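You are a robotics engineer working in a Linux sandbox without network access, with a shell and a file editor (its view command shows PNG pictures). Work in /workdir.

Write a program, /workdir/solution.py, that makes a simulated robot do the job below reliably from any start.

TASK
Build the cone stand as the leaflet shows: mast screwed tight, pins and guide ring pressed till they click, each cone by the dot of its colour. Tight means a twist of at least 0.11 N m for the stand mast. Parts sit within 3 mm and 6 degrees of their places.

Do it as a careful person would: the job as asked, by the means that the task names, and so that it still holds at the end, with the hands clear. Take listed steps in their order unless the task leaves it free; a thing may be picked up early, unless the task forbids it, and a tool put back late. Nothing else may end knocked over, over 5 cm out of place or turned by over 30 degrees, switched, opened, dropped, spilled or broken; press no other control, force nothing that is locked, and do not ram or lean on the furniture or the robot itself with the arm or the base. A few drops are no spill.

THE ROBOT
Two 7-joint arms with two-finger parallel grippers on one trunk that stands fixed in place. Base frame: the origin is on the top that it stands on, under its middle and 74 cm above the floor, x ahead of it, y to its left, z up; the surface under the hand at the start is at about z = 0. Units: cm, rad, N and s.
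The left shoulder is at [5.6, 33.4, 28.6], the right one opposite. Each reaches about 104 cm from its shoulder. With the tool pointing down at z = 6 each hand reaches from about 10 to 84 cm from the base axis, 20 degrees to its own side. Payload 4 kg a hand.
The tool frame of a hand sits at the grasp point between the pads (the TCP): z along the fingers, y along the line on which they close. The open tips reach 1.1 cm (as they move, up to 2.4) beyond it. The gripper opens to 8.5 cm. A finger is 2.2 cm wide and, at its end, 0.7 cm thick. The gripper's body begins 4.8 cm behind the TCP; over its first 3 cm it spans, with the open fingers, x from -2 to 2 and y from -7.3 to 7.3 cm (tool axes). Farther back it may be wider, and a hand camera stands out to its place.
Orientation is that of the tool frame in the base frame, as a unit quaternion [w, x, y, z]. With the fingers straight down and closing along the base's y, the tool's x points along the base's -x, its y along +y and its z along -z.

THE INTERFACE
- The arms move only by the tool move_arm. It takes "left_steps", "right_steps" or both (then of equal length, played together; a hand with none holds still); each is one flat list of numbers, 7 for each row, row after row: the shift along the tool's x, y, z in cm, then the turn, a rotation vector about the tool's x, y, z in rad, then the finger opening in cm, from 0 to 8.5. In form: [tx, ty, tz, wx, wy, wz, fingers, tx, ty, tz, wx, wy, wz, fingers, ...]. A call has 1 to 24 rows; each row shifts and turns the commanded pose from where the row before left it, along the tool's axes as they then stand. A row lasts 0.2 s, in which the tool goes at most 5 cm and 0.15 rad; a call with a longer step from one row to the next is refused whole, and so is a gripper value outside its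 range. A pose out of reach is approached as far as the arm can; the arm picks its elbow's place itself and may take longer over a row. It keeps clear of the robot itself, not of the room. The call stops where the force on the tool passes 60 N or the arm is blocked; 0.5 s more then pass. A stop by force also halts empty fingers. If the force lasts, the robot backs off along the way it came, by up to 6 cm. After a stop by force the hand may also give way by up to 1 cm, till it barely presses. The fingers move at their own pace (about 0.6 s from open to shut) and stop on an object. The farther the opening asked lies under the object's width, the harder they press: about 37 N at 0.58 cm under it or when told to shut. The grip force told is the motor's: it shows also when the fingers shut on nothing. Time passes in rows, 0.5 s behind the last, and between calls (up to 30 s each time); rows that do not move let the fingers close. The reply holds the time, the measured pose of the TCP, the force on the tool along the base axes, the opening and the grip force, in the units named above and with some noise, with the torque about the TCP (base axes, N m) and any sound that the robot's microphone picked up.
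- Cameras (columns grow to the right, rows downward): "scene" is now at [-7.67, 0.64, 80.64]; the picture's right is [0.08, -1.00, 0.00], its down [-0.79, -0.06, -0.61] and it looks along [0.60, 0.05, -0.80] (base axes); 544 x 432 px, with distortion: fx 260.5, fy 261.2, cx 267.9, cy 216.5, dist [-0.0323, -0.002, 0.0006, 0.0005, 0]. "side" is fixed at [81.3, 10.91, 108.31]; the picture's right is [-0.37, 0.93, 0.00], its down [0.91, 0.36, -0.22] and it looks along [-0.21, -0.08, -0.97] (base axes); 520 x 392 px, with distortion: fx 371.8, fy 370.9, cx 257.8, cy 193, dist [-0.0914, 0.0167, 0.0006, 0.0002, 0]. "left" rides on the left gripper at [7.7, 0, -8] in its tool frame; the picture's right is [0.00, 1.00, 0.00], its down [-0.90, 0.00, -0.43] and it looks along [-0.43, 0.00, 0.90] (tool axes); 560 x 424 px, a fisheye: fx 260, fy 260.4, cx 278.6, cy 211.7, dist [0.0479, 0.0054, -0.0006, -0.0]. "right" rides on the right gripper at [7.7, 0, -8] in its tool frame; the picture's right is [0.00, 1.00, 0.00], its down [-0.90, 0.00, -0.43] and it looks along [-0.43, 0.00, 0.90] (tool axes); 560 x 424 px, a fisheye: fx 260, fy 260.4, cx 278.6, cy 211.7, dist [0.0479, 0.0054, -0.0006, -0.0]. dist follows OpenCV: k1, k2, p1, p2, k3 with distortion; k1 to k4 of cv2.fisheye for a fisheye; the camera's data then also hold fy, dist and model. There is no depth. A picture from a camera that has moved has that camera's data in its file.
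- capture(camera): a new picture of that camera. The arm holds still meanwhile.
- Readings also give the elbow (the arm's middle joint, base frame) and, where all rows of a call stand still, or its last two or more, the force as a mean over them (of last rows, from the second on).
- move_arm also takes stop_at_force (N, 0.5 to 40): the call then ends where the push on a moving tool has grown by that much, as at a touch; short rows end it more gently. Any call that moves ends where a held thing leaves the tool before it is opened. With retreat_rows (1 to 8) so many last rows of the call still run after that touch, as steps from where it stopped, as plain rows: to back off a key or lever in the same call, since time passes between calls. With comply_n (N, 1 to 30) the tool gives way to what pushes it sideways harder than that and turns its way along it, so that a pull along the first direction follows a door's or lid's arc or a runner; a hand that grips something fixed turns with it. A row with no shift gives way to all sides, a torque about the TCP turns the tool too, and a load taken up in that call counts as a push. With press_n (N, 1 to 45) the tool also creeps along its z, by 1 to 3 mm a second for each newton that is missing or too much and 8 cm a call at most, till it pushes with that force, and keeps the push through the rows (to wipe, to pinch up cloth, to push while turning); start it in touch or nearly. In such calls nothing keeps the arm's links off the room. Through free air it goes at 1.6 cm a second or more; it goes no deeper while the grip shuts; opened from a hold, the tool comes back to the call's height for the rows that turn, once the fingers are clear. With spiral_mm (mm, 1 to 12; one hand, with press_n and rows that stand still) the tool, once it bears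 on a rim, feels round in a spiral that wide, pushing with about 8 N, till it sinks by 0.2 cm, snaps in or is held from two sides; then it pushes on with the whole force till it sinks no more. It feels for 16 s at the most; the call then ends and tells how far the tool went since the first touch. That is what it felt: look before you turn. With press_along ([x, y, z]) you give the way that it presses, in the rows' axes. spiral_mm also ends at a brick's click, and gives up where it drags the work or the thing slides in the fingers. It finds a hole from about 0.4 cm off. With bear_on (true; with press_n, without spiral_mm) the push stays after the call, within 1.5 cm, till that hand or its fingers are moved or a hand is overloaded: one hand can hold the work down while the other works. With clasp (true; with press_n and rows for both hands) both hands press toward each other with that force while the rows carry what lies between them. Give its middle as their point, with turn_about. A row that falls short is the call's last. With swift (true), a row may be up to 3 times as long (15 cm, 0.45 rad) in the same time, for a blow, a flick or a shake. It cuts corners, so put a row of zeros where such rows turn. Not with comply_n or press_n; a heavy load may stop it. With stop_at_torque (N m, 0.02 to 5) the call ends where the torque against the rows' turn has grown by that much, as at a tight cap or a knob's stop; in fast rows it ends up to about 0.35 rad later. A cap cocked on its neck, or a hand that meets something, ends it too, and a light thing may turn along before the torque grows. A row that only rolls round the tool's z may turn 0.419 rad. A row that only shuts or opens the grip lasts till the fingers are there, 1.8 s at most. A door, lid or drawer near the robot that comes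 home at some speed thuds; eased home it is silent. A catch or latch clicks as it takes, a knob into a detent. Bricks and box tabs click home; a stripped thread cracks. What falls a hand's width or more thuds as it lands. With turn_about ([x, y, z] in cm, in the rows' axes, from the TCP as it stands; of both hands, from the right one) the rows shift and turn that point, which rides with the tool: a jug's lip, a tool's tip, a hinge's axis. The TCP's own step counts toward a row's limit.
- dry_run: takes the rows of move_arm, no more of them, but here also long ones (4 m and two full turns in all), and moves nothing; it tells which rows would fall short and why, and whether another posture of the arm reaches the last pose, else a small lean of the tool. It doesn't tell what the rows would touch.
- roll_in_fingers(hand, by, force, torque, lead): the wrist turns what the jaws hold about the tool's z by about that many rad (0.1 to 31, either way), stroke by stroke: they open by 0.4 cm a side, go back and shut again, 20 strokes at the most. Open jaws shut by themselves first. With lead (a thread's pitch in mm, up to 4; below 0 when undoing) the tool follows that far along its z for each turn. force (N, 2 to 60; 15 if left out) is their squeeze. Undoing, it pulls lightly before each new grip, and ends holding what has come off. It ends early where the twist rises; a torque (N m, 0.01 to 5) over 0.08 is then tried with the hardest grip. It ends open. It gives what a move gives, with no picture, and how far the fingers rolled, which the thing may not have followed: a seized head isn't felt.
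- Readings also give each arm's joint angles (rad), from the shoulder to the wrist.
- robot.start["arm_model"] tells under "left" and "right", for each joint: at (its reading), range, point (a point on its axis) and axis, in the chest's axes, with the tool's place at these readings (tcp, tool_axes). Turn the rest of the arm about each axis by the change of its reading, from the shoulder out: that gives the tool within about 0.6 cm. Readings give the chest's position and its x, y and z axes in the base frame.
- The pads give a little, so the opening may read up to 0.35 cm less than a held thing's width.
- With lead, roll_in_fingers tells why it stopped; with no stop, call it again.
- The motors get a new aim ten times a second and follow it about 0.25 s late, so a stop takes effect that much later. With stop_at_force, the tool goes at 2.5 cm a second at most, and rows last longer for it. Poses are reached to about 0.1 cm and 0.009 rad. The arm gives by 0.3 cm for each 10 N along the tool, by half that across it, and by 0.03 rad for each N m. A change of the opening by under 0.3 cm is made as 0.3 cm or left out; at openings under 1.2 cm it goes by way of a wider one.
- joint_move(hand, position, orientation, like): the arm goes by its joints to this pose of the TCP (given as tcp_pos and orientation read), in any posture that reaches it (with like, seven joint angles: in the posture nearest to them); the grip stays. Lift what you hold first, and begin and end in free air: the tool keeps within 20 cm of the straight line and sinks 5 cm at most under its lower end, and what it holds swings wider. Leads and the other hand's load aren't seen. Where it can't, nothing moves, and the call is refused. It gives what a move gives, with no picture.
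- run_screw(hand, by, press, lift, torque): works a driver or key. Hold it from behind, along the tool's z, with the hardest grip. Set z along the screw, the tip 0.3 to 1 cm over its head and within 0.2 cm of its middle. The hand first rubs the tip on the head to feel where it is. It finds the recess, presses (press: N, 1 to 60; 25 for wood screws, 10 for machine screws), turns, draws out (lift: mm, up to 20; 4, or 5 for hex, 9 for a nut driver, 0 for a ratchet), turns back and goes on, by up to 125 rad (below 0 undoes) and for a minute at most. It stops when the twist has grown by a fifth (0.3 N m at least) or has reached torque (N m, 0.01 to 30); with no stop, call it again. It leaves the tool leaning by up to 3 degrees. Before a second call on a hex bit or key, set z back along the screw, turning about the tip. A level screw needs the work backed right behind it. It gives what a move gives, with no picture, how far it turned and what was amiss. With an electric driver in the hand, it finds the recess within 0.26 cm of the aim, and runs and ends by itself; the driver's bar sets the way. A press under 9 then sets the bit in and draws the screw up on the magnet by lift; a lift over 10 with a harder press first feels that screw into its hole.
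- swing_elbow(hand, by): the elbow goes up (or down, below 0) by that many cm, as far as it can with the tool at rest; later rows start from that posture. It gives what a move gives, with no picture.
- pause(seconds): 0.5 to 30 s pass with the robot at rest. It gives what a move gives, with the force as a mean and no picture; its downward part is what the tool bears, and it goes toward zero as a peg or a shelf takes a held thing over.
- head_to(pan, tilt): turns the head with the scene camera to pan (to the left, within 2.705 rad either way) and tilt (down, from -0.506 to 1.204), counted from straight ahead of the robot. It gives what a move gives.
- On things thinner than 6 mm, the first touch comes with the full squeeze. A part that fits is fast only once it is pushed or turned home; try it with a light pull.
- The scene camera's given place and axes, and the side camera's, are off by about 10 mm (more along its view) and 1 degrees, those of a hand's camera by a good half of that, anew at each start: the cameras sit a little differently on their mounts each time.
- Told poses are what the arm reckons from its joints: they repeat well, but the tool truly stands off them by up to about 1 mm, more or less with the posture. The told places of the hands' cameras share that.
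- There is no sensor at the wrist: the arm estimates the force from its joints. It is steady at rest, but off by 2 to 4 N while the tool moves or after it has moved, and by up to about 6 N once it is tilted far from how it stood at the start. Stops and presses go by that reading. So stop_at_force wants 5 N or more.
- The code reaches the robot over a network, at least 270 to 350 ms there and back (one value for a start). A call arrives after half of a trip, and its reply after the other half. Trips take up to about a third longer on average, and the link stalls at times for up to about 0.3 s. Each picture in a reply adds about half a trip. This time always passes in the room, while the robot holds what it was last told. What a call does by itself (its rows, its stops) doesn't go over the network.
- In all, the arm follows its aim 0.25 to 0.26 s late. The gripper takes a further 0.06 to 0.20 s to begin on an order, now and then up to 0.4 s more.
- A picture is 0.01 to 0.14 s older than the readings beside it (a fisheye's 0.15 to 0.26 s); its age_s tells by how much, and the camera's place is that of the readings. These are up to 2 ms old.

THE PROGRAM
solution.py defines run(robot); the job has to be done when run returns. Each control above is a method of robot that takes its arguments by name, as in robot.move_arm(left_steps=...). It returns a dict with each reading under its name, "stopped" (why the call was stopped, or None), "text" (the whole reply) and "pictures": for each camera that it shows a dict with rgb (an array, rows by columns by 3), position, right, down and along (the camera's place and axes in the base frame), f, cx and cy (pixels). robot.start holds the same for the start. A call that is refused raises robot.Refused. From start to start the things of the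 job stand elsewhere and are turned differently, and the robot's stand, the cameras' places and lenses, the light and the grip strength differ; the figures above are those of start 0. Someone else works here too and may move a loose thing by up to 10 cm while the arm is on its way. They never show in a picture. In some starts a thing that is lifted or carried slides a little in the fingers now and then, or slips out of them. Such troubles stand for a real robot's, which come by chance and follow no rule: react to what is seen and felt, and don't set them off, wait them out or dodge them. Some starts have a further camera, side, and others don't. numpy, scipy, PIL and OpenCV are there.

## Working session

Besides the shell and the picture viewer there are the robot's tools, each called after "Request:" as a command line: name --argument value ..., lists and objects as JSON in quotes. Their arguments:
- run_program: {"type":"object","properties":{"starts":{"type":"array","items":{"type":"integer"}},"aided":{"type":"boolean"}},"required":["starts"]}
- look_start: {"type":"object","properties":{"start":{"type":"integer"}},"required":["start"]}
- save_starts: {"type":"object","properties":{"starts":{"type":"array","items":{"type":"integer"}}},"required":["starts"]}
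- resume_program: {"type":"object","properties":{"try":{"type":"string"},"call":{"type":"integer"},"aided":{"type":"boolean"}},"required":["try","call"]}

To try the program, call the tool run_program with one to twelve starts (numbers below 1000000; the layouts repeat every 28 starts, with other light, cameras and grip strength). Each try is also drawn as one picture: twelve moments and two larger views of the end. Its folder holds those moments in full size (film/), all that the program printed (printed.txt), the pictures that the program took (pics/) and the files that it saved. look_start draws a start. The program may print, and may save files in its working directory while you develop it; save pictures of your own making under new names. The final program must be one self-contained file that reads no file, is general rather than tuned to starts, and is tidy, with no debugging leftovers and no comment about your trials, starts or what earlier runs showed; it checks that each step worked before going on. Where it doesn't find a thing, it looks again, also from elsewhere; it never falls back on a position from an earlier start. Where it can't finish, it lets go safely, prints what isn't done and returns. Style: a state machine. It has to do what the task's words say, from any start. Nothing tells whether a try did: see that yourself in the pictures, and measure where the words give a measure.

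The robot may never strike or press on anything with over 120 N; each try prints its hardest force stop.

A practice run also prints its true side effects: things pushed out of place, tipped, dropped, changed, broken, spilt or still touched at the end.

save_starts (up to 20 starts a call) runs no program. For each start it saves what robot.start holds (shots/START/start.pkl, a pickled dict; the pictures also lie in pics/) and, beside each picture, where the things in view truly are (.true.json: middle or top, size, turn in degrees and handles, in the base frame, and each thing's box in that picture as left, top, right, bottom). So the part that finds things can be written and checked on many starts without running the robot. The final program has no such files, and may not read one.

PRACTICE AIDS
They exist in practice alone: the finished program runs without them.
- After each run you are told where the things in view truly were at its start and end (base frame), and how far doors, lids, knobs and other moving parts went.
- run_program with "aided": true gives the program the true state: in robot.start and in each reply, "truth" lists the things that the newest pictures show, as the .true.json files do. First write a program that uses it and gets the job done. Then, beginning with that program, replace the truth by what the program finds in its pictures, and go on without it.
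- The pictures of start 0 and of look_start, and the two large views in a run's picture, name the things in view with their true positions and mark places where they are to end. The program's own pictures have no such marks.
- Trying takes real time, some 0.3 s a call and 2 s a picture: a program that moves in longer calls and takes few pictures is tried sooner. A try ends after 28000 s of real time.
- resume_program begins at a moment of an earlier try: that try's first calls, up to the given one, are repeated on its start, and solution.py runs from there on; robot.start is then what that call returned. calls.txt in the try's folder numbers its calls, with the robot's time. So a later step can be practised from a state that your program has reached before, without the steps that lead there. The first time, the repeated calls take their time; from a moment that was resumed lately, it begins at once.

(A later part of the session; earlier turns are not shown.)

```bash
cd /workdir; cat src/f_bench.py src/c_search.py
```

```text
# ---------------------------------------------------------------------------- the bench

class Slot:
    """Where a part belongs on the base: the heights of its lower end as it enters and once it is home."""

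    def __init__(self, step, kind, place, entry, seat):
        self.step, self.kind, self.place, self.entry, self.seat = step, kind, place * [1, 1, 0], entry, seat

    def pose(self, base, height=None):
        return base @ Pose(self.place + (self.seat if height is None else height) * Z)

    def travel(self):
        """From the seat up to where the part hovers before it goes in."""
        return (self.entry + 2.2 - self.seat) * Z

    def holds(self, part, base):
        """Whether a part is in this slot, or has entered it."""
        place = self.pose(base).local(part.pose.p)
        return (part.kind is self.kind and part.pose.tilt < 0.2 and norm(place[:2]) < 0.6
                and -1.5 < place[2] < self.entry - self.seat - 0.2)


def leaflet_slots(colours):
    return ([Slot(0, MAST, 0 * Z, 3.4, 2.3)]
            + [Slot(1, PIN, hole, BASE_TOP, 0.6) for hole in HOLES]
            + [Slot(2, HOLDER, hole, 9.4, 2.1) for hole in HOLES]
            + [Slot(3, CONES[colour], hole, 9.4, 2.4) for hole, colour in zip(HOLES, colours)]
            + [Slot(4, RING, 0 * Z, 23.5, 22.2)])


class Bench:
    """What is known of the things on the table, and the hands' ways between them."""

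    def __init__(self, hands):
        self.hands = hands
        self.base = self.leaflet = None
        self.parts = []
        self.unseen = 27.0                  # height of the tallest thing whose place isn't known

    def other(self, hand):
        return self.hands[self.hands[0] is hand]

    def loose(self):
        return [part for part in self.parts if part.slot is None]

    def built(self):
        return [part for part in self.parts if part.slot]

    def others(self, part):
        return [other for other in self.parts if other is not part]

    def complete(self):
        return len(self.parts) + sum(bool(hand.load) for hand in self.hands) >= sum(KIT.values())

    def beside_leaflet(self, point):
        return np.any(abs(self.leaflet.local(point)[:2]) > [21, 9.65])

    def obstacles(self, hand, without=(), floor=-9.0, other_parked=False, base=True):
        other = self.other(hand)
        body = (other.balls(other.coordinates([other.parking]), gripper_balls(8.5))[0]
                if other_parked else other.body())
        balls = [ROBOT_BALLS, body] + [part.balls for part in self.parts if part not in without]
        blocks = [below(max(floor, self.unseen))]
        if self.leaflet:
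            blocks.append(block(self.leaflet.apply(LEAFLET), 1.5))
        if self.base and base:
            plate = np.vstack([BASE_HALF * CORNERS + z * Z for z in (0, BASE_TOP)])
            blocks.append(block(self.base.apply(plate)))
        return Obstacles(balls, blocks)

    def close_by(self, hand):
        """Whether a hand is down among the things, or next to one."""
        return hand.pose.p[2] < 12 or self.obstacles(hand).gaps(hand.body()) < 1.5

    def travel(self, hand, goal):
        hand.travel(goal, self.obstacles(hand, floor=2.0))

    def park(self, hand):
        if norm(hand.pose.p - hand.parking.p) > 2:
            self.travel(hand, hand.parking)
        if hand.wound_up and not hand.load:
            hand.unwind()

    def view_from(self, hand, poses, costs):
        """The hand's view from the cheapest of these poses that it can get to, or None."""
        for i in np.argsort(costs)[:min(2, np.isfinite(costs).sum())]:
            try:
                self.travel(hand, poses[i])
                return hand.look()
            except NoWay:
                continue
        return None

    def look_at(self, aim, distance, hand=None, twist=None, aside=0.0):
        """A hand camera's view of a point from above, or None if no hand can get there."""
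        for hand in [hand] if hand else sorted(self.hands, key=lambda hand: norm(hand.shoulder - aim)):
            across = unit(np.cross(aim - hand.shoulder, Z))
            poses = hand.viewpoints(aim, distance, np.outer([0, 0.3, 0.6, -0.3, -0.6], across), aside)
            q = hand.coordinates(poses)
            obstacles = self.obstacles(hand, floor=5.0, other_parked=True)
            costs = hand.stance(poses, 0 * Z, hand.tool_balls(), obstacles) + 2 * norm(q[:, 3:5])
            costs += 0.3 * abs(q[:, 5] - hand.here[5]) if twist is None else 3 * abs(hand.twist(q) - twist)
            if np.isfinite(costs.min()):
                if norm((self.other(hand).pose.p - aim)[:2]) < 42:
                    self.park(self.other(hand))
                return self.view_from(hand, poses, costs)
        return None

    def look_across(self, aim, first):
        """The other hand's view of a point, as nearly across the first view as can be, or None."""
        hand = self.other(first.hand)
        across = heading(bearing(aim - hand.shoulder) - np.pi / 2 + vec(0, -0.6, 0.6, -1.2, 1.2))
        poses = hand.viewpoints(aim, 27, np.vstack([0.6 * across, 0.9 * across]))
        obstacles = self.obstacles(hand, floor=2.0)
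        sights = unit(np.array([pose.apply(CAMERA_MOUNT.p) for pose in poses]) - aim)
        lines = aim + sights[:, None] * np.arange(4.5, 24, 1.5)[:, None]
        gaps = obstacles.gaps(np.concatenate([lines, 0 * lines[..., :1]], -1))
        costs = hand.stance(poses, 0 * Z, hand.tool_balls(), obstacles) + 8 * ramp(gaps, 1.2, 0)
        costs += 6 * np.maximum(sights @ unit(first.camera.p - aim), 0.3) ** 2
        view = self.view_from(hand, poses, costs)
        if view:
            view.mask_gripper(first.tool, first.opening)
        return view

    def move_base(self, base):
        for part in self.built():
            part.pose = base @ self.base.inverse() @ part.pose
        self.base = base

    def base_in(self, view, covers=(), by_mast=False):
        """The base's pose as a view shows it, or None. The mast stands in for marks that are hidden."""
        parts = self.parts + list(covers)
        base, agree = fit_base(view, self.base, parts)
        mast = next((part for part in self.built() if part.kind is MAST), None)
        if mast and (by_mast or agree < 2):
            others = [part for part in parts if part is not mast]
            start = base @ self.base.inverse() @ mast.pose
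            fitted, share = fit_part([view], MAST, start, others, [0.2, 0.2, 0.01, 1e-3, 1e-3, 1e-3])
            seen, fill = presence([view], fitted, others)
            if share > 0.5 and seen > 0.2 and fill > 0.5:
                shift = (fitted.pose.p - start.p) * [1, 1, 0]
                return base.shifted(shift) if by_mast or norm(shift) > 0.25 else base
        return base if agree >= 2 else None

    def track_base(self, view, covers=(), by_mast=False):
        """Refits the base in a view; returns whether it was seen there."""
        base = self.base_in(view, covers, by_mast)
        if base:
            self.move_base(base)
        return bool(base)

    def spot_base(self, view):
        """Searches a view for the base; returns whether it was found."""
        base = refind_base(view, self.base)
        moved = [Part(part.kind, base @ self.base.inverse() @ part.pose) for part in self.built()]
        base, agree = fit_base(view, base, moved)
        if agree >= 3:
            self.move_base(base)
        return agree >= 3

    def update(self, views):
        """Drops the loose parts that are no longer in their places, and searches for what is missing."""
        for part in self.loose():
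            others = self.others(part)
            seen, fill = presence(views, part, others)
            quality, again = confirmed(views, part, others) if seen > 1.5 else (0, part)
            if quality:
                part.pose = again.pose
            elif seen > 1.5 and fill < 0.6:
                self.parts = others
        self.parts = find_parts(views, self.parts, self.beside_leaflet)


# ---------------------------------------------------------------------------- plans

MAST_MIDDLE = 10.2


class Plan:
    """How a part is taken, and for the lying mast also how it is passed to the other hand."""

    def __init__(self, cost, part, hand, grasp, pick, passing=None):
        self.cost, self.part, self.hand, self.grasp, self.pick = cost, part, hand, grasp, pick
        self.passing = passing              # the tool poses of the giver and of the taker


def cheapest(costs, options):
    return (costs.min(), options[costs.argmin()]) if len(options) else (np.inf, None)


def approach_rise(part, grasp):
    """From the grasp up to where the fingertips are above the part."""
    top = (part.balls[:, 2] + part.balls[:, 3]).max()
    return max(top + 3.4 - (part.pose @ grasp).p[2], 3.5) * Z if part.upright else 6.0 * Z


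def finger_sweep(kind):
    return np.vstack([gripper_balls(kind.grip_width), gripper_balls(kind.opening)])


def in_line(bench, pose):
    """The parts that share a pose's upright axis: those that a part is set onto, or the part itself."""
    return [part for part in bench.parts if part.upright and norm((part.pose.p - pose.p)[:2]) < 0.7]


def placing(bench, hand, slot, grasp):
    """The cost and tool pose of seating a part that is held like this, with the best turn about its axis."""
    kind, seat = slot.kind, slot.pose(bench.base)
    poses = [pose @ grasp for pose in spun(seat, seat_spins(kind))]
    obstacles = bench.obstacles(hand, in_line(bench, seat), other_parked=True)
    costs = hand.stance(poses, slot.travel(), finger_sweep(kind), obstacles)
    if kind is MAST:
        costs += abs(hand.twist(hand.coordinates(poses)) - 1.8)
    return cheapest(costs, poses)


def pickings(bench, hand, part, height, lean):
    """Cost, grasp and tool pose of each way in which a hand can take a part at this lean."""
    obstacles = bench.obstacles(hand, [part] + in_line(bench, part.pose), other_parked=True)
    for grasp, poses in grasps(part, height, lean):
        costs = hand.stance(poses, approach_rise(part, grasp), finger_sweep(part.kind), obstacles)
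        if np.isfinite(costs.min()):
            yield costs.min(), grasp, poses[costs.argmin()]


def direct_plan(bench, slot, parts):
    """The easiest way to bring one of these parts to the slot in a single grasp."""
    best = None
    for lean in [0.0] if slot.kind is MAST else sorted(np.arange(-1.25, 1.3, 0.125), key=abs):
        if best and best.cost < 4 * abs(lean):
            break
        for hand, part in itertools.product(bench.hands, parts):
            for cost, grasp, pick in pickings(bench, hand, part, part.kind.grip_height, lean):
                cost += 4 * abs(lean)
                if not best or cost < best.cost:
                    cost += placing(bench, hand, slot, grasp)[0]
                if cost < (best.cost if best else np.inf):
                    best = Plan(cost, part, hand, grasp, pick)
    return best


def passing_poses(bench, giver, grasp):
    """The cost and both tools' poses for passing the mast on, its head leaning toward the taker."""
    taker, best = bench.other(giver), (np.inf, None)
    second, fingers = grasp_pose(MAST, MAST.grip_height, 0.0), gripper_balls(MAST.opening)
    for x, y, z, veer in itertools.product((52, 44, 58), (6, -4, 14), (19, 25), (0, -0.5, 0.5)):
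        slant = turn((veer + taker.side * np.pi / 2) * Z) @ turn(np.pi / 4 * Y)
        frame = Pose(vec(x, y * giver.side, z) - grasp.p[2] * slant[:, 2], slant)
        gives = [pose @ grasp for pose in spun(frame, [0, np.pi])]
        give = min(gives, key=lambda pose: pose.axis[2])
        obstacles = bench.obstacles(giver, floor=6.0, other_parked=True)
        cost = giver.stance([give], -7 * give.axis, fingers, obstacles)[0]
        if cost < best[0]:
            obstacles = bench.obstacles(taker, floor=6.0, other_parked=True)
            obstacles.groups.append(giver.balls(giver.coordinates([give]), fingers)[0])
            takes = [pose @ second for pose in spun(frame, angles(12))]
            costs = taker.stance(takes, 5 * frame.axis, fingers, obstacles)
            extra, take = cheapest(costs + 0.3 * abs(taker.twist(taker.coordinates(takes)) - 1), takes)
            if cost + extra < best[0]:
                best = (cost + extra, (give, take))
        if best[0] < 1.2:
            break
    return best


def passing_plan(bench, slot, part):
    """One hand takes the lying mast by its middle, the other takes it over by its head."""
    second = grasp_pose(MAST, MAST.grip_height, 0.0)
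    options = [(cost + 3 * abs(lean - np.pi / 2), giver, grasp, pick)
               for giver in bench.hands if np.isfinite(placing(bench, bench.other(giver), slot, second)[0])
               for lean in np.pi / 2 + vec(0, -0.2, 0.2, -0.4, 0.4, 0.6)
               for cost, grasp, pick in pickings(bench, giver, part, MAST_MIDDLE, lean)]
    for cost, giver, grasp, pick in sorted(options, key=lambda option: option[0]):
        extra, passing = passing_poses(bench, giver, grasp)
        if passing:
            return Plan(cost + extra, part, giver, grasp, pick, passing)
    return None


def steadying_pose(bench, hand):
    """A pose with the shut fingertips just over the base near an edge, clear of the screwing hand."""
    poses = []
    for angle, veer, roll in itertools.product(angles(4), (0, -0.6, 0.6), (-np.pi / 2, np.pi / 2, 0)):
        R = bench.base.R @ turn((angle + veer) * Z) @ turn(0.55 * Y) @ turn(roll * Z) @ DOWN
        tip = bench.base.apply(7.3 * heading(angle) + BASE_TOP * Z)
        poses.append(Pose(tip + 0.6 * Z - tip_reach(0) * R[:, 2], R))
    obstacles = bench.obstacles(hand, base=False)
    obstacles.groups.append(vec(*[(*(bench.base.p + z * Z), 10.0) for z in (27, 32, 37)]))
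    cost, pose = cheapest(hand.stance(poses, 4 * Z, gripper_balls(0), obstacles), poses)
    return pose if np.isfinite(cost) else None


# ---------------------------------------------------------------------------- searching

def evidence(views, look, points):
    """How well each set of points (last but one axis) fits the material, over views with their masks."""
    total, count = 0.0, 0.3 * points.shape[-2]
    for view, mask in views:
        image = np.dstack([view.look(look) * mask, 255 * mask])
        weight = np.minimum(0.16 / view.pixel_size(points), 1) ** 2 / 255
        sums = (view.read(image, view.project(points)) * weight[..., None]).sum(-2)
        total, count = total + sums[..., 0], count + sums[..., 1]
    return total / count


def attitudes(kind, astray):
    """The ways a part may rest, as groups of poses over the origin that share their height."""
    if kind is MAST:
        standing, lying = ([TRAY_FLOOR, 2.6], [kind.lying]) if astray else ([], [(CRADLE_AXIS, 0.0)])
    elif not astray:
        standing, lying = [PIN_IN_RACK if kind is PIN else TRAY_FLOOR], []
    elif kind is RING:
        standing, lying = [BASE_TOP], []
    else:
        standing, lying = [BASE_TOP], [(kind.lying[0] + level, kind.lying[1]) for level in (0.2, BASE_TOP)]
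    spins = angles(72)[:18] if kind is RING else [0.0]
    return ([[Pose(height * Z, turn(spin * Z)) for spin in spins] for height in standing]
            + [[Pose(height * Z, turn(yaw * Z) @ turn((np.pi / 2 - rise) * Y))
                for yaw in angles(int(7 * kind.length))] for height, rise in lying])


def seeds(views, look, height, limit):
    """Places at this height that have the material's colour in most views, the clearest first."""
    points = [np.zeros((0, 3))]
    for view, mask in views:
        rows, columns = np.nonzero((view.look(look) * mask)[::2, ::2] > 127)
        rays = view.rays(2.0 * np.c_[columns, rows])
        rays = rays[rays[:, 2] < -0.3]
        points.append(view.camera.p + rays * (height - view.camera.p[2]) / rays[:, 2:])
    points = np.unique(np.round(np.vstack(points) / 0.35), axis=0) * [0.35, 0.35, 0] + height * Z
    points = points[(points[:, 0] > 0) & (norm(points) < 100)]
    scores = evidence(views, look, points[:, None])
    order = np.argsort(-scores)[:limit]
    return points[order[scores[order] > 0.3]]


def guesses(views, kind, astray, known):
    """Rough poses of parts of this kind other than the known ones, the likeliest first."""
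    solid, found = kind.solids[0], []
    bodies = [part.pose.apply(piece.skin) for part in known for piece in part.kind.solids]
    views = [(view, view.without(bodies)) for view in views]
    for group in attitudes(kind, astray):
        centres = seeds(views, solid.look, group[0].at(solid.middle)[2], 6000)
        for part in known:
            centres = centres[(cdist(centres, part.balls[:, :3]) - part.balls[:, 3]).min(1) > 0.3]
        if len(group) > 1:
            centres = centres[::1 + len(centres) * len(group) // 12000]
        turns = np.array([pose.R for pose in group])

        def probe(look, points):
            offsets = (points - solid.middle * Z) @ turns.transpose(0, 2, 1)
            batches = np.array_split(centres, 1 + len(centres) * offsets.size // 300000)
            return np.vstack([evidence(views, look, batch[:, None, None] + offsets) for batch in batches])

        scores = probe(solid.look, solid.inside) - 0.6 * probe(solid.look, solid.around)
        if len(group) > 1:
            scores = scores * (0.15 + probe("edge", kind.rims))
        for i in np.flatnonzero(scores.max(1, initial=0) > 0.08):
            R = turns[scores[i].argmax()]
            found.append((scores[i].max(), centres[i], Pose(centres[i] - solid.middle * R[:, 2], R)))
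    kept = []
    for _, centre, pose in sorted(found, key=lambda entry: -entry[0]):
        if all(norm(centre - other) > solid.r.max() + 0.8 for other in kept):
            kept.append(centre)
            yield pose


def fit_resting(views, part, others, slack):
    """Refits a loose part that may be off by about slack; also gives the share of matching outline."""
    kind, pose = part.kind, part.pose
    height = slack / 2 if len(views) > 1 else 0.03
    yaw = 0.1 if kind is RING else 1e-3 if part.upright else slack / kind.length
    veers = [0] if part.upright else vec(0, -1, 1, -2, 2) * yaw
    pivot = pose.at(kind.solids[0].middle)
    spread = vec(slack, slack, height, 1e-3, 1e-3, yaw)
    part, share = max((fit_part(views, kind, pose.turned(veer * Z, pivot), others, spread) for veer in veers),
                      key=lambda fit: fit[1])
    if len(views) > 1 and 0.25 < share < 0.7:
        leaning = fit_part(views, kind, part.pose, others, spread + [0, 0, 0, 0.08, 0.08, 0])
        if leaning[1] > share + 0.1:
            return leaning
    return part, share


def fit_held(views, part, tool, others):
    """Refits a part in the fingers. Gives the part, the matching share, and whether it has slid."""
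    kind, pivot = part.kind, tool.at(0.5)
    spread = vec(0.15, 0.015, 0.2, 0.004, 0.02, 0.03 if kind is RING else 1e-3)
    swivels = vec(-2, -1, 0, 1, 2) * (0.02 if kind is PIN else 0.4 / norm(part.pose.p - pivot))
    firm = spread * (1 if len(views) > 1 else vec(0.1, 0.5, 0.3, 0.3, 0.1, 1))
    best = first = fit_part(views, kind, part.pose, others, firm, tool.R)
    slides = [(along * part.pose.axis, 0) for along in (-1.2, -0.8, -0.4, 0.4)]
    slides += [(across * tool.R[:, 0], 0) for across in (-0.35, 0.35)]
    slides += [(0 * Z, angle) for angle in swivels]
    for gain in (0.1, 0.03, 0.03):
        starts = [best[0].pose.turned(angle * tool.R[:, 1], pivot).shifted(shift) for shift, angle in slides]
        rival = max((fit_part(views, kind, start, others, spread, tool.R) for start in starts),
                    key=lambda fit: fit[1])
        if rival[1] < best[1] + gain:
            break
        best = rival
    return *best, best is not first


def presence(views, part, others):
    """In how many views a part's place can be seen, and how well its colour fills that place."""
    seen, fill = np.array([filling(view, part, others) for view in views]).T
    seen = ramp(seen, 0.2, 0.8) * [view.pixel_size(part.centre) < 0.24 for view in views]
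    return seen.sum(), fill @ seen / max(seen.sum(), 1e-9)


def facing_views(views, part, others, count=5):
    """The views that show a part best."""
    worth = [filling(view, part, others)[0] / view.pixel_size(part.centre) for view in views]
    return [views[i] for i in np.argsort(worth)[::-1][:count] if worth[i] > 0.3 * max(worth)]


def confirmed(views, part, others):
    """How well the views bear a part out (zero if they don't), and the part at its refitted pose."""
    views = facing_views(views, part, others)
    if len(views) < 2 or presence(views, part, others)[1] < 0.2:
        return 0.0, part
    for _ in range(4):
        before = part.centre
        part, share = fit_resting(views, part, others, 0.5)
        if share < 0.4 or norm(part.centre - before) < 0.15:
            break
    seen, fill = presence(views, part, others)
    lowest = (part.balls[:, 2] - part.balls[:, 3]).min()
    plausible = seen > 1.3 and fill > 0.45 and share > 0.55 and -1.0 < lowest < 3.0
    return plausible * share * np.sqrt(fill), part


def find_parts(views, known, allowed):
    """Adds the parts of the kit that are missing from known, as far as the views show them."""
    parts = list(known)
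    for astray, kind in itertools.product((False, True), (*CONES.values(), RING, MAST, PIN, HOLDER)):
        missing, trials = KIT[kind] - sum(part.kind is kind for part in parts), []
        poses = (pose for pose in guesses(views, kind, astray, parts) if allowed(pose.p))
        for pose in itertools.islice(poses, missing and missing + 8):
            quality, part = confirmed(views, Part(kind, pose), parts)
            trials = distinct(trials + [(quality, part)], parts)[:missing]
            if len(trials) == missing and trials[-1][0] > 0.68:
                break
        parts += [part for _, part in trials]
    return parts


def distinct(trials, known):
    """The confirmed trials that get in the way of no known part and of no better trial, the best first."""
    kept = []
    for quality, part in sorted(trials, key=lambda trial: -trial[0]):
        if quality and not any(overlap(part, other) for other in known + [trial[1] for trial in kept]):
            kept.append((quality, part))
    return kept


def overlap(part, other):
    return (cdist(part.balls[:, :3], other.balls[:, :3])
            < 0.6 * (part.balls[:, 3:] + other.balls[:, 3]) - 0.2).any()


def find_leaflet(view, base):
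    """The pose of the leaflet's stand, from its outline against the bare table, and its score."""
    sheet = vec(*[(x, -9.65 + 14.85 * t, 26.5 * t) for x in (-19.5, -10, 0, 10, 19.5) for t in (0.04, 0.5, 0.96)],
                *[(x, y, 0) for x in (-19.5, 0, 19.5) for y in (0, 8.2)])
    beside = vec(*[(x, -9.65 + 14.85 * t, 26.5 * t) for x in (-23, 23) for t in (0, 0.5, 1)],
                 *[(x, y, 0) for x in (-23, 23) for y in (0, 9)],
                 *[(x, y, 0) for x in (-20, -10, 0, 10, 20) for y in (-11.5, 11.5)])

    def best(xs, ys, yaws):
        places = np.stack(np.meshgrid(xs, ys, 0), -1).reshape(-1, 1, 3)
        places = places[norm(places[:, 0] - base.p) > 20]
        results = []
        for yaw in yaws:
            R = turn(yaw * Z)
            inner, outer = view.project(places + sheet @ R.T), view.project(places + beside @ R.T)
            scores = ((view.shows(inner) - view.like("table", inner)).mean(1) ** 3
                      * view.like("table", outer).mean(1))
            results.append((scores.max(), *places[scores.argmax(), 0, :2], yaw))
        return max(results)

    _, x, y, yaw = best(np.arange(4, 70, 1.5), np.arange(-55, 55, 1.5), angles(60))
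    steps = np.linspace(-1, 1, 9)
    score, *place = best(x + 2 * steps, y + 2 * steps, yaw + 0.1 * steps)
    return level_pose(place), score
```

```bash
cd /workdir; cat src/b_vision.py
```

```text
# ---------------------------------------------------------------------------- pictures

class View:
    """A picture with its camera. A hand camera's view also knows the tool's pose."""

    def __init__(self, picture, hand=None, tool=None, opening=None):
        self.rgb = np.ascontiguousarray(picture["rgb"])
        self.focal = vec(picture["f"], picture.get("fy", picture["f"]))
        self.centre = vec(picture["cx"], picture["cy"])
        self.dist = np.r_[picture.get("dist", []), np.zeros(5)]
        self.fisheye = picture.get("model") == "fisheye"
        self.camera = told_camera(picture)
        self.hand, self.tool, self.opening = hand, tool, opening
        self.looks = {}
        self.usable = np.ones(self.rgb.shape[:2], np.uint8)
        if hand is not None:
            self.remount(hand.mount)

    def remount(self, mount):
        """Places the camera by this pose on the tool and masks the gripper out."""
        self.camera = self.tool @ mount
        self.usable[:] = 0
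        cv2.circle(self.usable, tuple(int(c) for c in self.centre), int(1.1 * self.focal[0]), 1, -1)
        self.mask_gripper(self.tool, self.opening)

    def mask_gripper(self, tool, opening):
        usable = self.without([tool.apply(corners) for corners in gripper_hulls(opening)])
        self.usable = cv2.erode(usable, np.ones((3, 3), np.uint8))

    def without(self, bodies):
        """The usable pixels that none of these convex bodies covers."""
        mask = self.usable.copy()
        for corners in bodies:
            if np.all(self.camera.local(corners)[:, 2] > -3):
                cv2.fillConvexPoly(mask, cv2.convexHull(self.project(corners).astype(np.int32)), 0)
        return mask

    def project(self, points, camera=None):
        q = (camera or self.camera).local(points)
        k, r = self.dist, norm(q[..., :2]) + 1e-12
        if self.fisheye:
            t = np.arctan2(r, q[..., 2])
            s = t * t
            m = q[..., :2] * (t * (1 + s * (k[0] + s * (k[1] + s * (k[2] + s * k[3])))) / r)[..., None]
        else:
            depth = np.maximum(q[..., 2], r / 1.8)
            x, y = q[..., 0] / depth, q[..., 1] / depth
            s = x * x + y * y
            gain = 1 + s * (k[0] + s * (k[1] + s * k[4]))
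            m = np.stack([x * gain + 2 * k[2] * x * y + k[3] * (s + 2 * x * x),
                          y * gain + k[2] * (s + 2 * y * y) + 2 * k[3] * x * y], -1)
        return m * self.focal + self.centre

    def rays(self, pixels):
        m, k = (pixels - self.centre) / self.focal, self.dist
        t = d = norm(m)
        for _ in range(8):
            t = d / (1 + t * t * (k[0] + t * t * k[1]))
        t = t if self.fisheye else np.arctan(t)
        return np.c_[unit(m) * np.sin(t)[:, None], np.cos(t)] @ self.camera.R.T

    def pixel_size(self, point):
        return norm(point - self.camera.p) / self.focal[0]

    @staticmethod
    def read(image, pixels, method=cv2.INTER_LINEAR):
        """The image's values at any array of pixel positions; zero outside it."""
        flat = pixels.reshape(-1, 2).astype(np.float32)
        padded = np.vstack([flat, np.zeros((1024 - len(flat) % 1024, 2), np.float32)])
        values = cv2.remap(image, padded.reshape(-1, 1024, 2), None, method).astype(np.float32)
        return values.reshape(-1, *image.shape[2:])[:len(flat)].reshape(
            pixels.shape[:-1] + image.shape[2:])

    def shows(self, pixels):
        return self.read(self.usable, pixels, cv2.INTER_NEAREST) > 0

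    def look(self, name):
        """For each pixel, from 0 to 255, how much it looks like this material."""
        if not self.looks:
            self.looks = material_maps(self.rgb)
        return self.looks[name]

    def like(self, name, pixels):
        """The same at these pixel positions, from 0 to 1."""
        return self.read(self.look(name), pixels) / 255


def told_camera(picture):
    u, _, v = np.linalg.svd(np.array([picture["right"], picture["down"], picture["along"]]).T)
    return Pose(picture["position"], u @ v)


def material_maps(rgb):
    smooth = cv2.GaussianBlur(rgb.astype(np.float32), (0, 0), 0.7)
    log = np.log(smooth + 8)
    red, blue = log[..., 0] - log[..., 1], log[..., 2] - log[..., 1]
    value = smooth.max(-1) / np.percentile(smooth.max(-1), 90)
    chroma = np.maximum(np.maximum(red, blue), 0) - np.minimum(np.minimum(red, blue), 0)
    slope = np.sqrt(sum(np.sum(np.gradient(smooth, axis=axis) ** 2, -1) for axis in (0, 1)))
    maps = {
        "edge": cv2.GaussianBlur(slope / (slope + 20), (0, 0), 1.2),
        "purple": ramp(red + blue, 0.12, 0.35) * ramp(red - blue, -0.4, -0.2)
        * ramp(red - blue + 0.7 * ramp(value, 0.4, 0.9), 0.75, 0.5),
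        "red": ramp(red, 0.2, 0.5) * ramp(0.22 * red - blue, -0.04, 0.04)
        * ramp(0.7 * red + blue, -0.05, 0.1),
        "yellow": ramp(-blue, 0.3, 0.55) * ramp(-0.4 * blue - red, -0.03, 0.08) * ramp(red, -0.2, -0.05),
        "green": ramp(-np.maximum(red, blue), 0.1, 0.28),
        "blue": ramp(blue, 0.18, 0.33) * ramp(-red, -0.08, 0.05) * ramp(blue + 0.6 * red, -0.05, 0.06),
        "dark": ramp(value, 0.72, 0.45) * ramp(chroma * np.sqrt(np.minimum(value, 0.3) / 0.3), 0.3, 0.18),
        "steel": ramp(chroma, 0.32, 0.18),
        "shade": ramp(chroma, 0.5, 0.3),
        "table": ramp(blue - red, 0.1, 0.2) * ramp(-red, 0.04, 0.1) * ramp(blue, -0.12, -0.04),
        "white": ramp(value, 0.5, 0.75) * ramp(chroma, 0.3, 0.18),
    }
    return {name: np.rint(255 * image).astype(np.uint8) for name, image in maps.items()}


def hidden(eye, points, parts, skip=None):
    """Whether any of these parts stands between the eye and the points."""
    covered = np.zeros(len(points), bool)
    if not len(points):
        return covered
    rays = unit(points - eye)
    for part in parts:
        if norm(np.cross(rays, part.centre - eye)).min() < part.kind.length / 2 + 2.5:
            for solid in part.kind.solids:
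                if solid is not skip:
                    covered |= solid.crossed(part.pose.local(eye), part.pose.local(points),
                                             skin=0.02 if skip else -0.08)
    return covered


def peak(scores, offsets):
    """Place and height of each row's maximum, between the samples."""
    i = np.arange(len(scores))
    k = scores[:, 1:-1].argmax(1) + 1
    a, b, c = scores[i, k - 1], scores[i, k], scores[i, k + 1]
    shift = np.clip((a - c) / np.minimum(2 * (a - 2 * b + c), -1e-9), -1, 1)
    return offsets[k] + shift * (offsets[1] - offsets[0]), b


# ---------------------------------------------------------------------------- finding the base

def find_base(view, near, reach):
    """The likeliest pose of the base (up to quarter turns) within reach of a point, and its score."""
    cell = 0.25
    steps = np.arange(-reach - 12, reach + 12, cell)
    xs, ys = near[0] + steps, near[1] + steps
    grid = np.stack(np.broadcast_arrays(xs[:, None], ys, BASE_TOP), -1)
    pixels = view.project(grid)
    shown = view.shows(pixels)
    plate = view.read(view.rgb.min(-1), pixels)
    closed = cv2.morphologyEx(plate, cv2.MORPH_CLOSE, np.ones((9, 9), np.uint8))
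    spots = ramp(1 - plate / (closed + 1), 0.08, 0.35) * shown
    spots = cv2.GaussianBlur(cv2.dilate(spots, np.ones((3, 3), np.uint8)), (0, 0), 1.2)
    plain = view.like("white", pixels) * shown - spots
    within = norm((grid - near)[..., :2]) < reach
    between = np.vstack([r * heading(angles(4)) for r in (3.5, 5.5, 7.5)] + [3.0 * CORNERS])

    def total(image, offsets):
        return sum(np.roll(image, tuple(-np.rint(o[:2] / cell).astype(int)), (0, 1))
                   for o in offsets) / len(offsets)

    best = (-1.0, None)
    for yaw in np.arange(0, np.pi / 2, 0.045):
        R = turn(yaw * Z)
        score = total(spots, np.vstack([HOLES, DOTS]) @ R.T) * np.maximum(total(plain, between @ R.T), 0)
        i, j = np.unravel_index((score * within).argmax(), score.shape)
        if score[i, j] > best[0]:
            best = (score[i, j], Pose((xs[i], ys[j], 0), R))
    return best[1], best[0]


def refind_base(view, known):
    """The base near its known place, and turned as nearly as can be like it."""
    base, _ = find_base(view, known.p, 13)
    return level_pose([*base.p[:2], known.yaw + wrap(base.yaw - known.yaw, np.pi / 2)])


def base_marks(view, base, parts, slack):
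    """The holes and dots that the view shows: their places on the base, and their pixels."""
    out = heading(angles(32))
    design = np.c_[out[:, :2], np.ones(32)]
    marks, pixels = [], []
    for mark, radius in [(m, HOLE_RADIUS) for m in HOLES] + [(m, DOT_RADIUS) for m in DOTS]:
        centre = base.apply(mark)
        rim = centre + (radius + 0.15) * out
        free = view.shows(view.project(rim)) & ~hidden(view.camera.p, rim, parts)
        if free.mean() < 0.7:
            continue
        tolerance = max(0.03, 0.4 * view.pixel_size(centre))
        for window in (slack, 0.3, 0.22):
            radii = np.linspace(max(radius - window, 0.02), radius + window, 41)
            values = view.read(view.rgb, view.project(centre + out[:, None] * radii[:, None])).min(-1)
            sigma = 0.6 * view.pixel_size(centre) / (radii[1] - radii[0])
            edge, _ = peak(gaussian_filter1d(values, sigma, order=1, mode="nearest"), radii)
            weight = free.astype(float)
            for _ in range(6):
                circle = np.linalg.lstsq(design * weight[:, None], edge * weight, rcond=None)[0]
                error = edge - design @ circle
                weight = free / np.sqrt(1 + (error / tolerance) ** 4)
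            centre = centre + vec(circle[0], circle[1], 0)
        contrast = np.median(values[free, -1] - values[free, 0])
        if (np.mean(free & (abs(error) < 1.5 * tolerance)) > 0.62 and contrast > 12
                and abs(circle[2] - radius) < 0.06 + tolerance):
            marks.append(mark)
            pixels.append(view.project(centre))
    return np.array(marks).reshape(-1, 3), np.array(pixels).reshape(-1, 2)


def level_pose(x):
    return Pose((x[0], x[1], 0), turn(x[2] * Z))


def fit_base(view, base, parts, slack=0.5):
    """Refines the base's pose from one view; returns it and the number of marks that agree."""
    agree = 0
    for window in (slack, 0.3):
        marks, pixels = base_marks(view, base, parts, window)
        if len(marks) < 2:
            return base, 0

        def residuals(x):
            return np.r_[(view.project(level_pose(x).apply(marks)) - pixels).ravel(), 40 * (x[2] - base.yaw)]

        fit = least_squares(residuals, [*base.p[:2], base.yaw], loss="soft_l1", f_scale=0.3)
        base, agree = level_pose(fit.x), int(np.sum(norm(fit.fun[:-1].reshape(-1, 2)) < 1.5))
    return base, agree


def fit_mount(views, sightings, base):
    """Solves for the camera's place on the tool and the base's pose; also gives each view's error."""
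    def mount(x):
        return CAMERA_MOUNT @ Pose(x[3:6], turn(x[6:9]))

    def errors(x):
        return [view.project(level_pose(x).apply(marks), view.tool @ mount(x)) - pixels
                for view, (marks, pixels) in zip(views, sightings)]

    def residuals(x):
        return np.r_[np.vstack(errors(x)).ravel(), 0.3 * x[3:6] / 0.6, 0.3 * x[6:9] / 0.015]

    x = least_squares(residuals, np.r_[base.p[:2], base.yaw, np.zeros(6)],
                      loss="soft_l1", f_scale=0.4, x_scale=[1, 1, 0.1, 1, 1, 1, 0.05, 0.05, 0.05]).x
    return mount(x), level_pose(x), [np.median(norm(e)) for e in errors(x)]


def sight_base(view, base):
    """The base's pose and marks in a view whose camera is only roughly placed, or None."""
    for slack, needed in ((0.6, 3), (0.5, 4), (0.35, 5)):
        sighting = base_marks(view, base, [], slack)
        if len(sighting[0]) < needed:
            return None
        mount, base, errors = fit_mount([view], [sighting], base)
        view.remount(mount)
    return (base, sighting) if errors[0] < 1 else None


def dot_colours(views, base):
    """The colour of the dot at each corner, as the best one-to-one match over the views."""
    hues = dict(zip(COLOURS, heading(np.radians([0, 55, 125, 220]))))
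    tints = np.zeros((4, 3))
    for view in views:
        pixels = view.project(base.apply(DOTS[:, None] + 0.3 * CORNERS))
        colour = view.read(view.rgb, pixels).mean(1) * view.shows(pixels).all(1)[:, None]
        tints += colour @ heading(angles(3))
    return max(itertools.permutations(COLOURS),
               key=lambda order: sum(unit(tint) @ hues[c] for tint, c in zip(tints, order)))


# ---------------------------------------------------------------------------- finding parts

def image_normals(view, points, tangents):
    pixels = view.project(points)
    along = unit(view.project(points + 0.02 * tangents) - pixels)
    return pixels, np.stack([along[:, 1], -along[:, 0]], -1)


def edge_strength(view, pixels, normals, offsets):
    """Relative colour gradient along each normal, and the pixels that it was read at."""
    line = pixels[:, None] + normals[:, None] * offsets[..., None]
    colours = view.read(view.rgb, line)
    slope = norm(gaussian_filter1d(colours, 1.3, axis=1, order=1, mode="nearest"))
    return slope, line


def solid_edges(view, part, solid, others, window):
    """Silhouette points of a piece with the offset (px) and weight of the nearest fitting edge."""
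    eye, pose = view.camera.p, part.pose
    points, tangents, outward = solid.outline(pose.local(eye), 3 * view.pixel_size(pose.at(solid.middle)))
    points, tangents, outward = pose.apply(points), tangents @ pose.R.T, outward @ pose.R.T
    pixels, normals = image_normals(view, points, tangents)
    normals *= np.sign(np.sum((view.project(points + 0.02 * outward) - pixels) * normals, -1))[:, None]
    keep = view.shows(pixels) & view.shows(pixels + 2.5 * normals) & view.shows(pixels - 2.5 * normals)
    keep[keep] = ~(hidden(eye, points[keep], others) | hidden(eye, points[keep], [part], solid))
    points, pixels, normals = points[keep], pixels[keep], normals[keep]
    offsets = np.arange(-window - 3, window + 3.1, 0.5)
    slope, line = edge_strength(view, pixels, normals, offsets)
    match = view.like(solid.look, line)
    inner, outer = np.roll(match, 4, 1), np.roll(match, -4, 1)
    fitting = inner if solid.look == "steel" else inner * ramp(inner - outer, -0.35, 0.4)
    if solid.look in ("dark", "shade"):
        grey = view.read(view.rgb, line).max(-1)
        fitting = inner * ramp(np.roll(grey, -4, 1) / (np.roll(grey, 4, 1) + 5), 1.0, 1.3)
    prior = np.exp(-0.5 * (offsets / (0.7 * window)) ** 2) * (abs(offsets) <= window)
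    scores = slope / (slope + 25) * (0.18 + 0.82 * fitting) * prior * view.shows(line)
    rough, strength = peak(scores, offsets)
    exact, _ = peak(slope * (abs(offsets - rough[:, None]) < 1.3), offsets)
    return points, normals, exact, ramp(strength, 0.04, 0.16)


def wire_edges(view, part, others, window):
    """The same for the middle lines of the guide ring's hoop and spokes."""
    points = part.pose.apply(WIRES)
    pixels, normals = image_normals(view, points, np.vstack([np.cross(Z, HOOP), SPOKES]) @ part.pose.R.T)
    keep = view.shows(pixels + 4 * normals) & view.shows(pixels - 4 * normals)
    keep[keep] = ~hidden(view.camera.p, points[keep], others + [part])
    points, pixels, normals = points[keep], pixels[keep], normals[keep]
    offsets = np.arange(-window - 2, window + 2.1, 0.5)
    half = (WIRE_RADIUS / view.pixel_size(points))[:, None]
    sides = [edge_strength(view, pixels, normals, offsets + side * half)[0] for side in (-1, 1)]
    slope = np.sqrt(sides[0] * sides[1])
    place, strength = peak(slope / (slope + 25) * np.exp(-0.5 * (offsets / window) ** 2), offsets)
    return points, normals, place, 0.5 * ramp(strength, 0.04, 0.16)


def part_edges(view, part, others, window):
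    """Measured edges of a part, piece by piece; the last entry tells true edges from lines."""
    found = [(*solid_edges(view, part, solid, others, window), 1.0)
             for solid in part.kind.solids if solid.look]
    if part.kind is RING:
        found.append((*wire_edges(view, part, others, window), 0.0))
    return found


def fit_part(views, kind, pose, others, spread, frame=np.eye(3), windows=(7, 4, 2.5, 2)):
    """Moves a part's outline onto the edges in the views.

    spread gives the expected shift along and turn about the axes of frame. Returns the
    part and the share of its visible outline that lies on an edge.
    """
    part, start = Part(kind, pose), pose
    pivot = pose.at(kind.grip_height)
    stiffness = np.diag(0.5 / np.r_[spread, 0.25]) ** 2
    x = np.zeros(7)
    for window in windows:
        rows, offsets, weights = [], [], []
        for view in views:
            for points, normals, offset, weight, swell in part_edges(view, part, others, window):
                pixels, arm = view.project(points), points - pivot - frame @ x[:3]
                moves = [axis + 0 * arm for axis in frame.T] + [np.cross(axis, arm) for axis in frame.T]
                rates = [np.sum((view.project(points + 1e-3 * m) - pixels) * normals, -1) * 1e3 for m in moves]
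                rows.append(np.c_[np.array(rates).T, np.full(len(points), swell)])
                offsets.append(offset - swell * x[6])
                weights.append(weight)
        rows, offsets, weights = np.vstack(rows), np.concatenate(offsets), np.concatenate(weights)
        if len(offsets) < 8:
            return part, 0.0
        step = np.zeros(7)
        for scale in np.geomspace(window, max(0.5, window / 5), 6):
            w = 0.3 * weights / (1 + ((offsets - rows @ step) / scale) ** 2) ** 2
            step = np.linalg.solve(rows.T @ (w[:, None] * rows) + stiffness,
                                   rows.T @ (w * offsets) - stiffness @ x)
        x += step
        part = Part(kind, start.turned(frame @ x[3:6], pivot).shifted(frame @ x[:3]))
    return part, np.sum((weights > 0.2) & (abs(offsets - rows @ step) < 1.1)) / (len(offsets) + 6)


def filling(view, part, others):
    """How much of a part's main piece is in sight, and how much of that has its colour."""
    solid = part.kind.solids[0]
    points = part.pose.apply(solid.inside)
    pixels = view.project(points)
    seen = view.shows(pixels) & ~hidden(view.camera.p, points, others)
    share = seen.mean()
    seen &= ~hidden(view.camera.p, points, [part], solid)
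    return share, float(view.like(solid.look, pixels)[seen].mean()) if seen.any() else 0.0
```

```bash
cd /workdir; cat tu.py; cat t27.py t28.py; cat ed.py build.sh; ls runs | tail -30
```

```text
import pickle,glob,json,sys,time
from sol import *
class H:  # stand-in for a hand
    def __init__(s): s.mount=CAMERA_MOUNT
def qR(q): return Rotation.from_quat([q[1],q[2],q[3],q[0]]).as_matrix()
OFF={'left':vec(0.019,-0.013,0.022),'right':vec(-0.074,-0.1,-0.096)}
def mk(pic,hand,opening,off):
    t=told_camera(pic).shifted(-off)@CAMERA_MOUNT.inverse()
    return View(pic,hand,t,opening)
def old(f,h,hand,op=None):
    pic,r=pickle.load(open(f,'rb')); return mk(pic,hand,r.get(h+'_opening',8.5) if op is None else op,OFF[h])
def start(s):
    d=pickle.load(open(f'shots/{s}/start.pkl','rb')); V={}
    for c,p in d['pictures'].items():
        if c in('left','right'): V[c]=View(p,H(),Pose(d[c+'_tcp_pos'],qR(d[c+'_orientation'])),8.5)
        else: V[c]=View(p)
    th={}
    for f in glob.glob(f'shots/{s}/pics/*.true.json'):
        for t in json.load(open(f))['things']: th[(t['name'],tuple(t['centre']))]=t
    return d,V,list(th.values())
def draw(v,parts,others=(),sc=2,mask=True,box=None):
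    im=np.clip(v.rgb*(1 if not mask else (0.75+0.25*v.usable[...,None]))+(0 if not mask else (1-v.usable[...,None])*np.array([0,40,0])),0,255).astype(np.uint8)
    im=cv2.resize(im,None,fx=sc,fy=sc,interpolation=cv2.INTER_CUBIC)
    allp=[]
    for p in parts:
        for pts,n,o,w,sw in part_edges(v,p,[q for q in list(parts)+list(others) if q is not p],2):
            u=v.project(pts); allp.append(u)
            for a,oo,ww in zip(u,o,w):
                cv2.circle(im,tuple(((a+0.5)*sc*8-4).astype(int)),6,(0,255,0) if ww>0.2 and abs(oo)<1.1 else (255,0,0),-1,shift=3)
    if box and allp and len(np.vstack(allp)):
        c=(np.vstack(allp).min(0)+np.vstack(allp).max(0))/2*sc
        im=cv2.getRectSubPix(im,(box,box),tuple(map(float,c)))
    return im
def save(ims,cols,f='v.png'):
    Hh=max(i.shape[0] for i in ims);W=max(i.shape[1] for i in ims)
    ims=[cv2.copyMakeBorder(i,0,Hh-i.shape[0],0,W-i.shape[1],0) for i in ims]
    while len(ims)%cols: ims.append(np.zeros_like(ims[0]))
    cv2.imwrite(f,np.vstack([np.hstack(ims[i:i+cols]) for i in range(0,len(ims),cols)])[:,:,::-1])
def hands0():
    out={}
    for h in ('left','right'):
        hd=H(); vs=[old(f'runs/004_start0/cal_{h}_{i}.pkl',h,hd) for i in range(9)]
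        b,sc=find_base(vs[0]); b,n=fit_base(vs[0],b,[])
        m,b,e=fit_mount(vs,[base_marks(v,b,[],0.6) for v in vs],b); hd.mount=m; out[h]=hd
    return out
def truth_parts(th):
    out=[]
    for t in th:
        n=t['name']; c=vec(*t['centre'])
        if 'rayon' in n: out.append(Part(CONES[n.split()[0]],Pose(c-5*Z)))
        elif 'holder' in n: out.append(Part(HOLDER,Pose(c-2.1*Z)))
        elif 'pin' in n: out.append(Part(PIN,Pose(c-4.4*Z)))
        elif 'ring' in n: out.append(Part(RING,Pose(c-1.35*Z,turn(np.radians(t['yaw'])*Z))))
        elif 'mast' in n:
            a=heading(np.radians(t['yaw'])-np.pi/2); a=a if abs(t['yaw'])>20 else -a; out.append(Part(MAST,Pose(c-10.6*a,turn(swing(Z,a)))))
    return out
def mounts0():
    out={}
    for h,m in pickle.load(open('mounts0.pkl','rb')).items():
        out[h]=H(); out[h].mount=m
    return out
def profile_view(v,part,rmax=3.0,res=0.01,pad=0.8):
    """picture resampled on the plane through the axis that faces the camera"""
    e=part.pose.local(v.camera.p); side=heading(bearing(e)+np.pi/2)
    hs=np.arange(part.kind.length+pad,-pad,-res); rs=np.arange(-rmax,rmax,res)
    pts=hs[:,None,None]*Z+rs[None,:,None]*side
    im=np.clip(255*(v.read(v.rgb,v.project(part.pose.apply(pts)),cv2.INTER_CUBIC).clip(0,255)/255)**0.6,0,255).astype(np.uint8).copy()
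    for s in part.kind.solids:
        for sg in(-1,1):
            cv2.polylines(im,[np.c_[(sg*s.r+rmax)/res,(hs[0]-s.h)/res].astype(np.int32)],False,(255,0,0),1)
    return im
import os
def pics_of(run):
    out=[]
    for f in sorted(glob.glob(f'runs/{run}/pics/*.png'),key=lambda f:int(os.path.basename(f).split('_')[0])):
        n,c=os.path.basename(f)[:-4].split('_')
        p=json.load(open(f[:-4]+'.json')); p['rgb']=cv2.imread(f)[:,:,::-1].copy(); out.append((int(n),c,p))
    return out
def raw_views(run,s,count=None):
    d,V,th=start(s); hands={}; off={}
    for h in('left','right'):
        hands[h]=H(); hands[h].name=h
        off[h]=told_camera(d['pictures'][h]).p-(Pose(d[h+'_tcp_pos'],qR(d[h+'_orientation']))@CAMERA_MOUNT).p
    vs=[]
    for n,c,p in pics_of(run):
        if n and c in hands:
            v=mk(p,hands[c],8.5,off[c]); v.n=n; vs.append(v)
            if len(vs)==count: break
    return vs,hands,th
def load(run):
    """log entries, with the pictures put back"""
    log=pickle.load(open(f'runs/{run}/log.pkl','rb')); pics=[x for x in pics_of(run) if x[0]>0]
    i=0
    for e in log[1:]:
        if e[0]=='capture' and not isinstance(e[2],str):
            c=e[1]['camera']
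            while pics[i][1]!=c: i+=1
            e[2]['pictures'][c]['rgb']=pics[i][2]['rgb']; e[2]['n']=pics[i][0]; i+=1
    return log
def log_views(log):
    hands={}
    for h in('left','right'): hands[h]=H(); hands[h].name=h
    vs=[]
    for k,(name,kw,r,b) in enumerate(log):
        if name=='capture' and kw['camera'] in hands:
            h=kw['camera']; v=mk(r['pictures'][h],hands[h],b['hands'][h]['opening'],b['hands'][h]['offset']); v.k=k; v.n=r['n']; v.bel=b; v.reply=r; vs.append(v)
    return vs,hands
def true_things(s): return start(s%28)[2]
def calibrated(run,s=None):
    s=int(run.split('start')[1]) if s is None else s
    log=load(run); vs,hands=log_views(log); th=true_things(s)
    T=[t for t in th if 'base' in t['name']][0]; base=level_pose([*T['centre'][:2],np.radians(T['yaw'])])
    for h,hd in hands.items():
        cv=[v for v in vs if v.hand is hd and v.bel['state']=='calibrate']; sg=[]
        for v in cv:
            b,sc=find_base(v,base.p,4); b=level_pose([*b.p[:2],base.yaw+wrap(b.yaw-base.yaw,np.pi/2)])
            sg.append(base_marks(v,fit_base(v,b,[])[0],[],0.4))
        hd.mount,b,e=fit_mount(cv,sg,base)
    for v in vs: v.remount(v.hand.mount)
    return log,vs,b,th
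_tp=truth_parts
def cached(r):
    f=f'cache/{r}.pkl'
    if not os.path.exists(f):
        os.makedirs('cache',exist_ok=True)
        log,vs,base,th=calibrated('014_start'+r)
        pickle.dump(([(v.reply['pictures'][v.hand.name],v.hand.name,(v.hand.mount.p,v.hand.mount.R),(v.tool.p,v.tool.R),v.opening,v.bel['state']) for v in vs],(base.p,base.R),vs[-1].bel['leaflet'],th),open(f,'wb'))
    raw,base,leaf,th=pickle.load(open(f,'rb')); vs=[]
    for pic,h,m,t,op,st in raw:
        hd=H(); hd.name=h; hd.mount=Pose(*m); v=View(pic,hd,Pose(*t),op); v.state=st; vs.append(v)
    base=Pose(*base); aim=lambda v: v.tool.apply(CAMERA_MOUNT.p+34*vec(-0.3,0,0.954))
    cal=[v for v in vs if v.state=='calibrate']; sv=sorted([v for v in vs if v.state=='survey'],key=lambda v:norm(aim(v)-base.p))
    return cal,sv,base,Pose(*leaf),truth_parts(th)
KINDS={k.name:k for k in KIT}
def replay(run):
    log=load(run); vs,hands=log_views(log)
    for v in vs:
        v.hand.mount=Pose(*log[-1][3]['hands'][v.hand.name]['mount']); v.remount(v.hand.mount); v.state=v.bel['state']
        v.base=v.bel['base'] and Pose(*v.bel['base']); v.parts=[Part(KINDS[n],Pose(*p)) for n,p,s in v.bel['parts']]
        l=v.bel['hands'][v.hand.name]['load']; v.load=l and Part(KINDS[l[0]],v.tool@Pose(*l[1]))
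    return log,vs
from tu import *
for run in sys.argv[1:]:
    log=pickle.load(open(f'runs/{run}/log.pkl','rb'))
    for h in('left','right'):
        r=log[0][2]; t=Pose(r[h+'_tcp_pos'],qR(r[h+'_orientation'])); c=told_camera(r['pictures'][h]); d0=c.p-(t@CAMERA_MOUNT).p
        a0=np.degrees(Rotation.from_matrix(c.R@(t@CAMERA_MOUNT).R.T).as_rotvec())
        D=[];Tl=[]
        for n,kw,r,b in log[1:]:
            if n=='capture' and kw['camera']==h:
                t=Pose(*b['hands'][h]['tool']); c=told_camera(r['pictures'][h]); D.append(c.p-(t@CAMERA_MOUNT).p); Tl.append(D[-1]@t.R)
        D=np.array(D);Tl=np.array(Tl)
        print(run,h,'start',d0.round(2),a0.round(1),'| later base-frame',np.median(D,0).round(2),D.std(0).round(2),'tool-frame',np.median(Tl,0).round(2),Tl.std(0).round(2),'mount',(log[-1][3]['hands'][h]['mount'][0]-CAMERA_MOUNT.p).round(2))
from tu import *
for s in sorted(map(int,os.listdir('shots'))):
    if len(sys.argv)>1 and s<int(sys.argv[1]): continue
    r=pickle.load(open(f'shots/{s}/start.pkl','rb')); out=[]
    for h in('left','right'):
        t=Pose(r[h+'_tcp_pos'],qR(r[h+'_orientation'])); p=r['pictures'][h]; m=CAMERA_MOUNT.inverse()@t.inverse()@told_camera(p)
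        d=(t.inverse()@told_camera(p)).p-CAMERA_MOUNT.p; a=np.degrees(Rotation.from_matrix(m.R).as_rotvec())
        if norm(d)>0.25 or norm(a)>0.3 or p['f']!=260.0 or p['rgb'].shape!=(424,560,3): out.append(f"{h} {d.round(2)} {a.round(1)} f {p['f']} {p['rgb'].shape} {p.get('model')}")
    sc=r['pictures']['scene']
    print(s,list(r['pictures']),sc['rgb'].shape[:2],sc['f'],sc['position'].round(0),*out)
def sub(f,a,b):
    f='src/'+[x for x in __import__('os').listdir('src') if x.startswith(f+'_')][0] if len(f)==1 else f
    s=open(f).read(); assert s.count(a)==1,(f,a,s.count(a)); open(f,'w').write(s.replace(a,b))
cd /workdir; cat src/[a-z]_*.py > sol.py; cat sol.py dev_tail.py > dev.py
015_start28
015_start29
015_start30
015_start31
015_start36
015_start45
016_start29
017_start28
017_start45
017_start60
017_start61
017_start62
017_start63
017_start65
017_start66
017_start67
017_start68
017_start69
017_start70
018_start45
019_start45
019_start60
019_start62
019_start63
019_start65
019_start66
019_start67
019_start68
019_start69
019_start70
```

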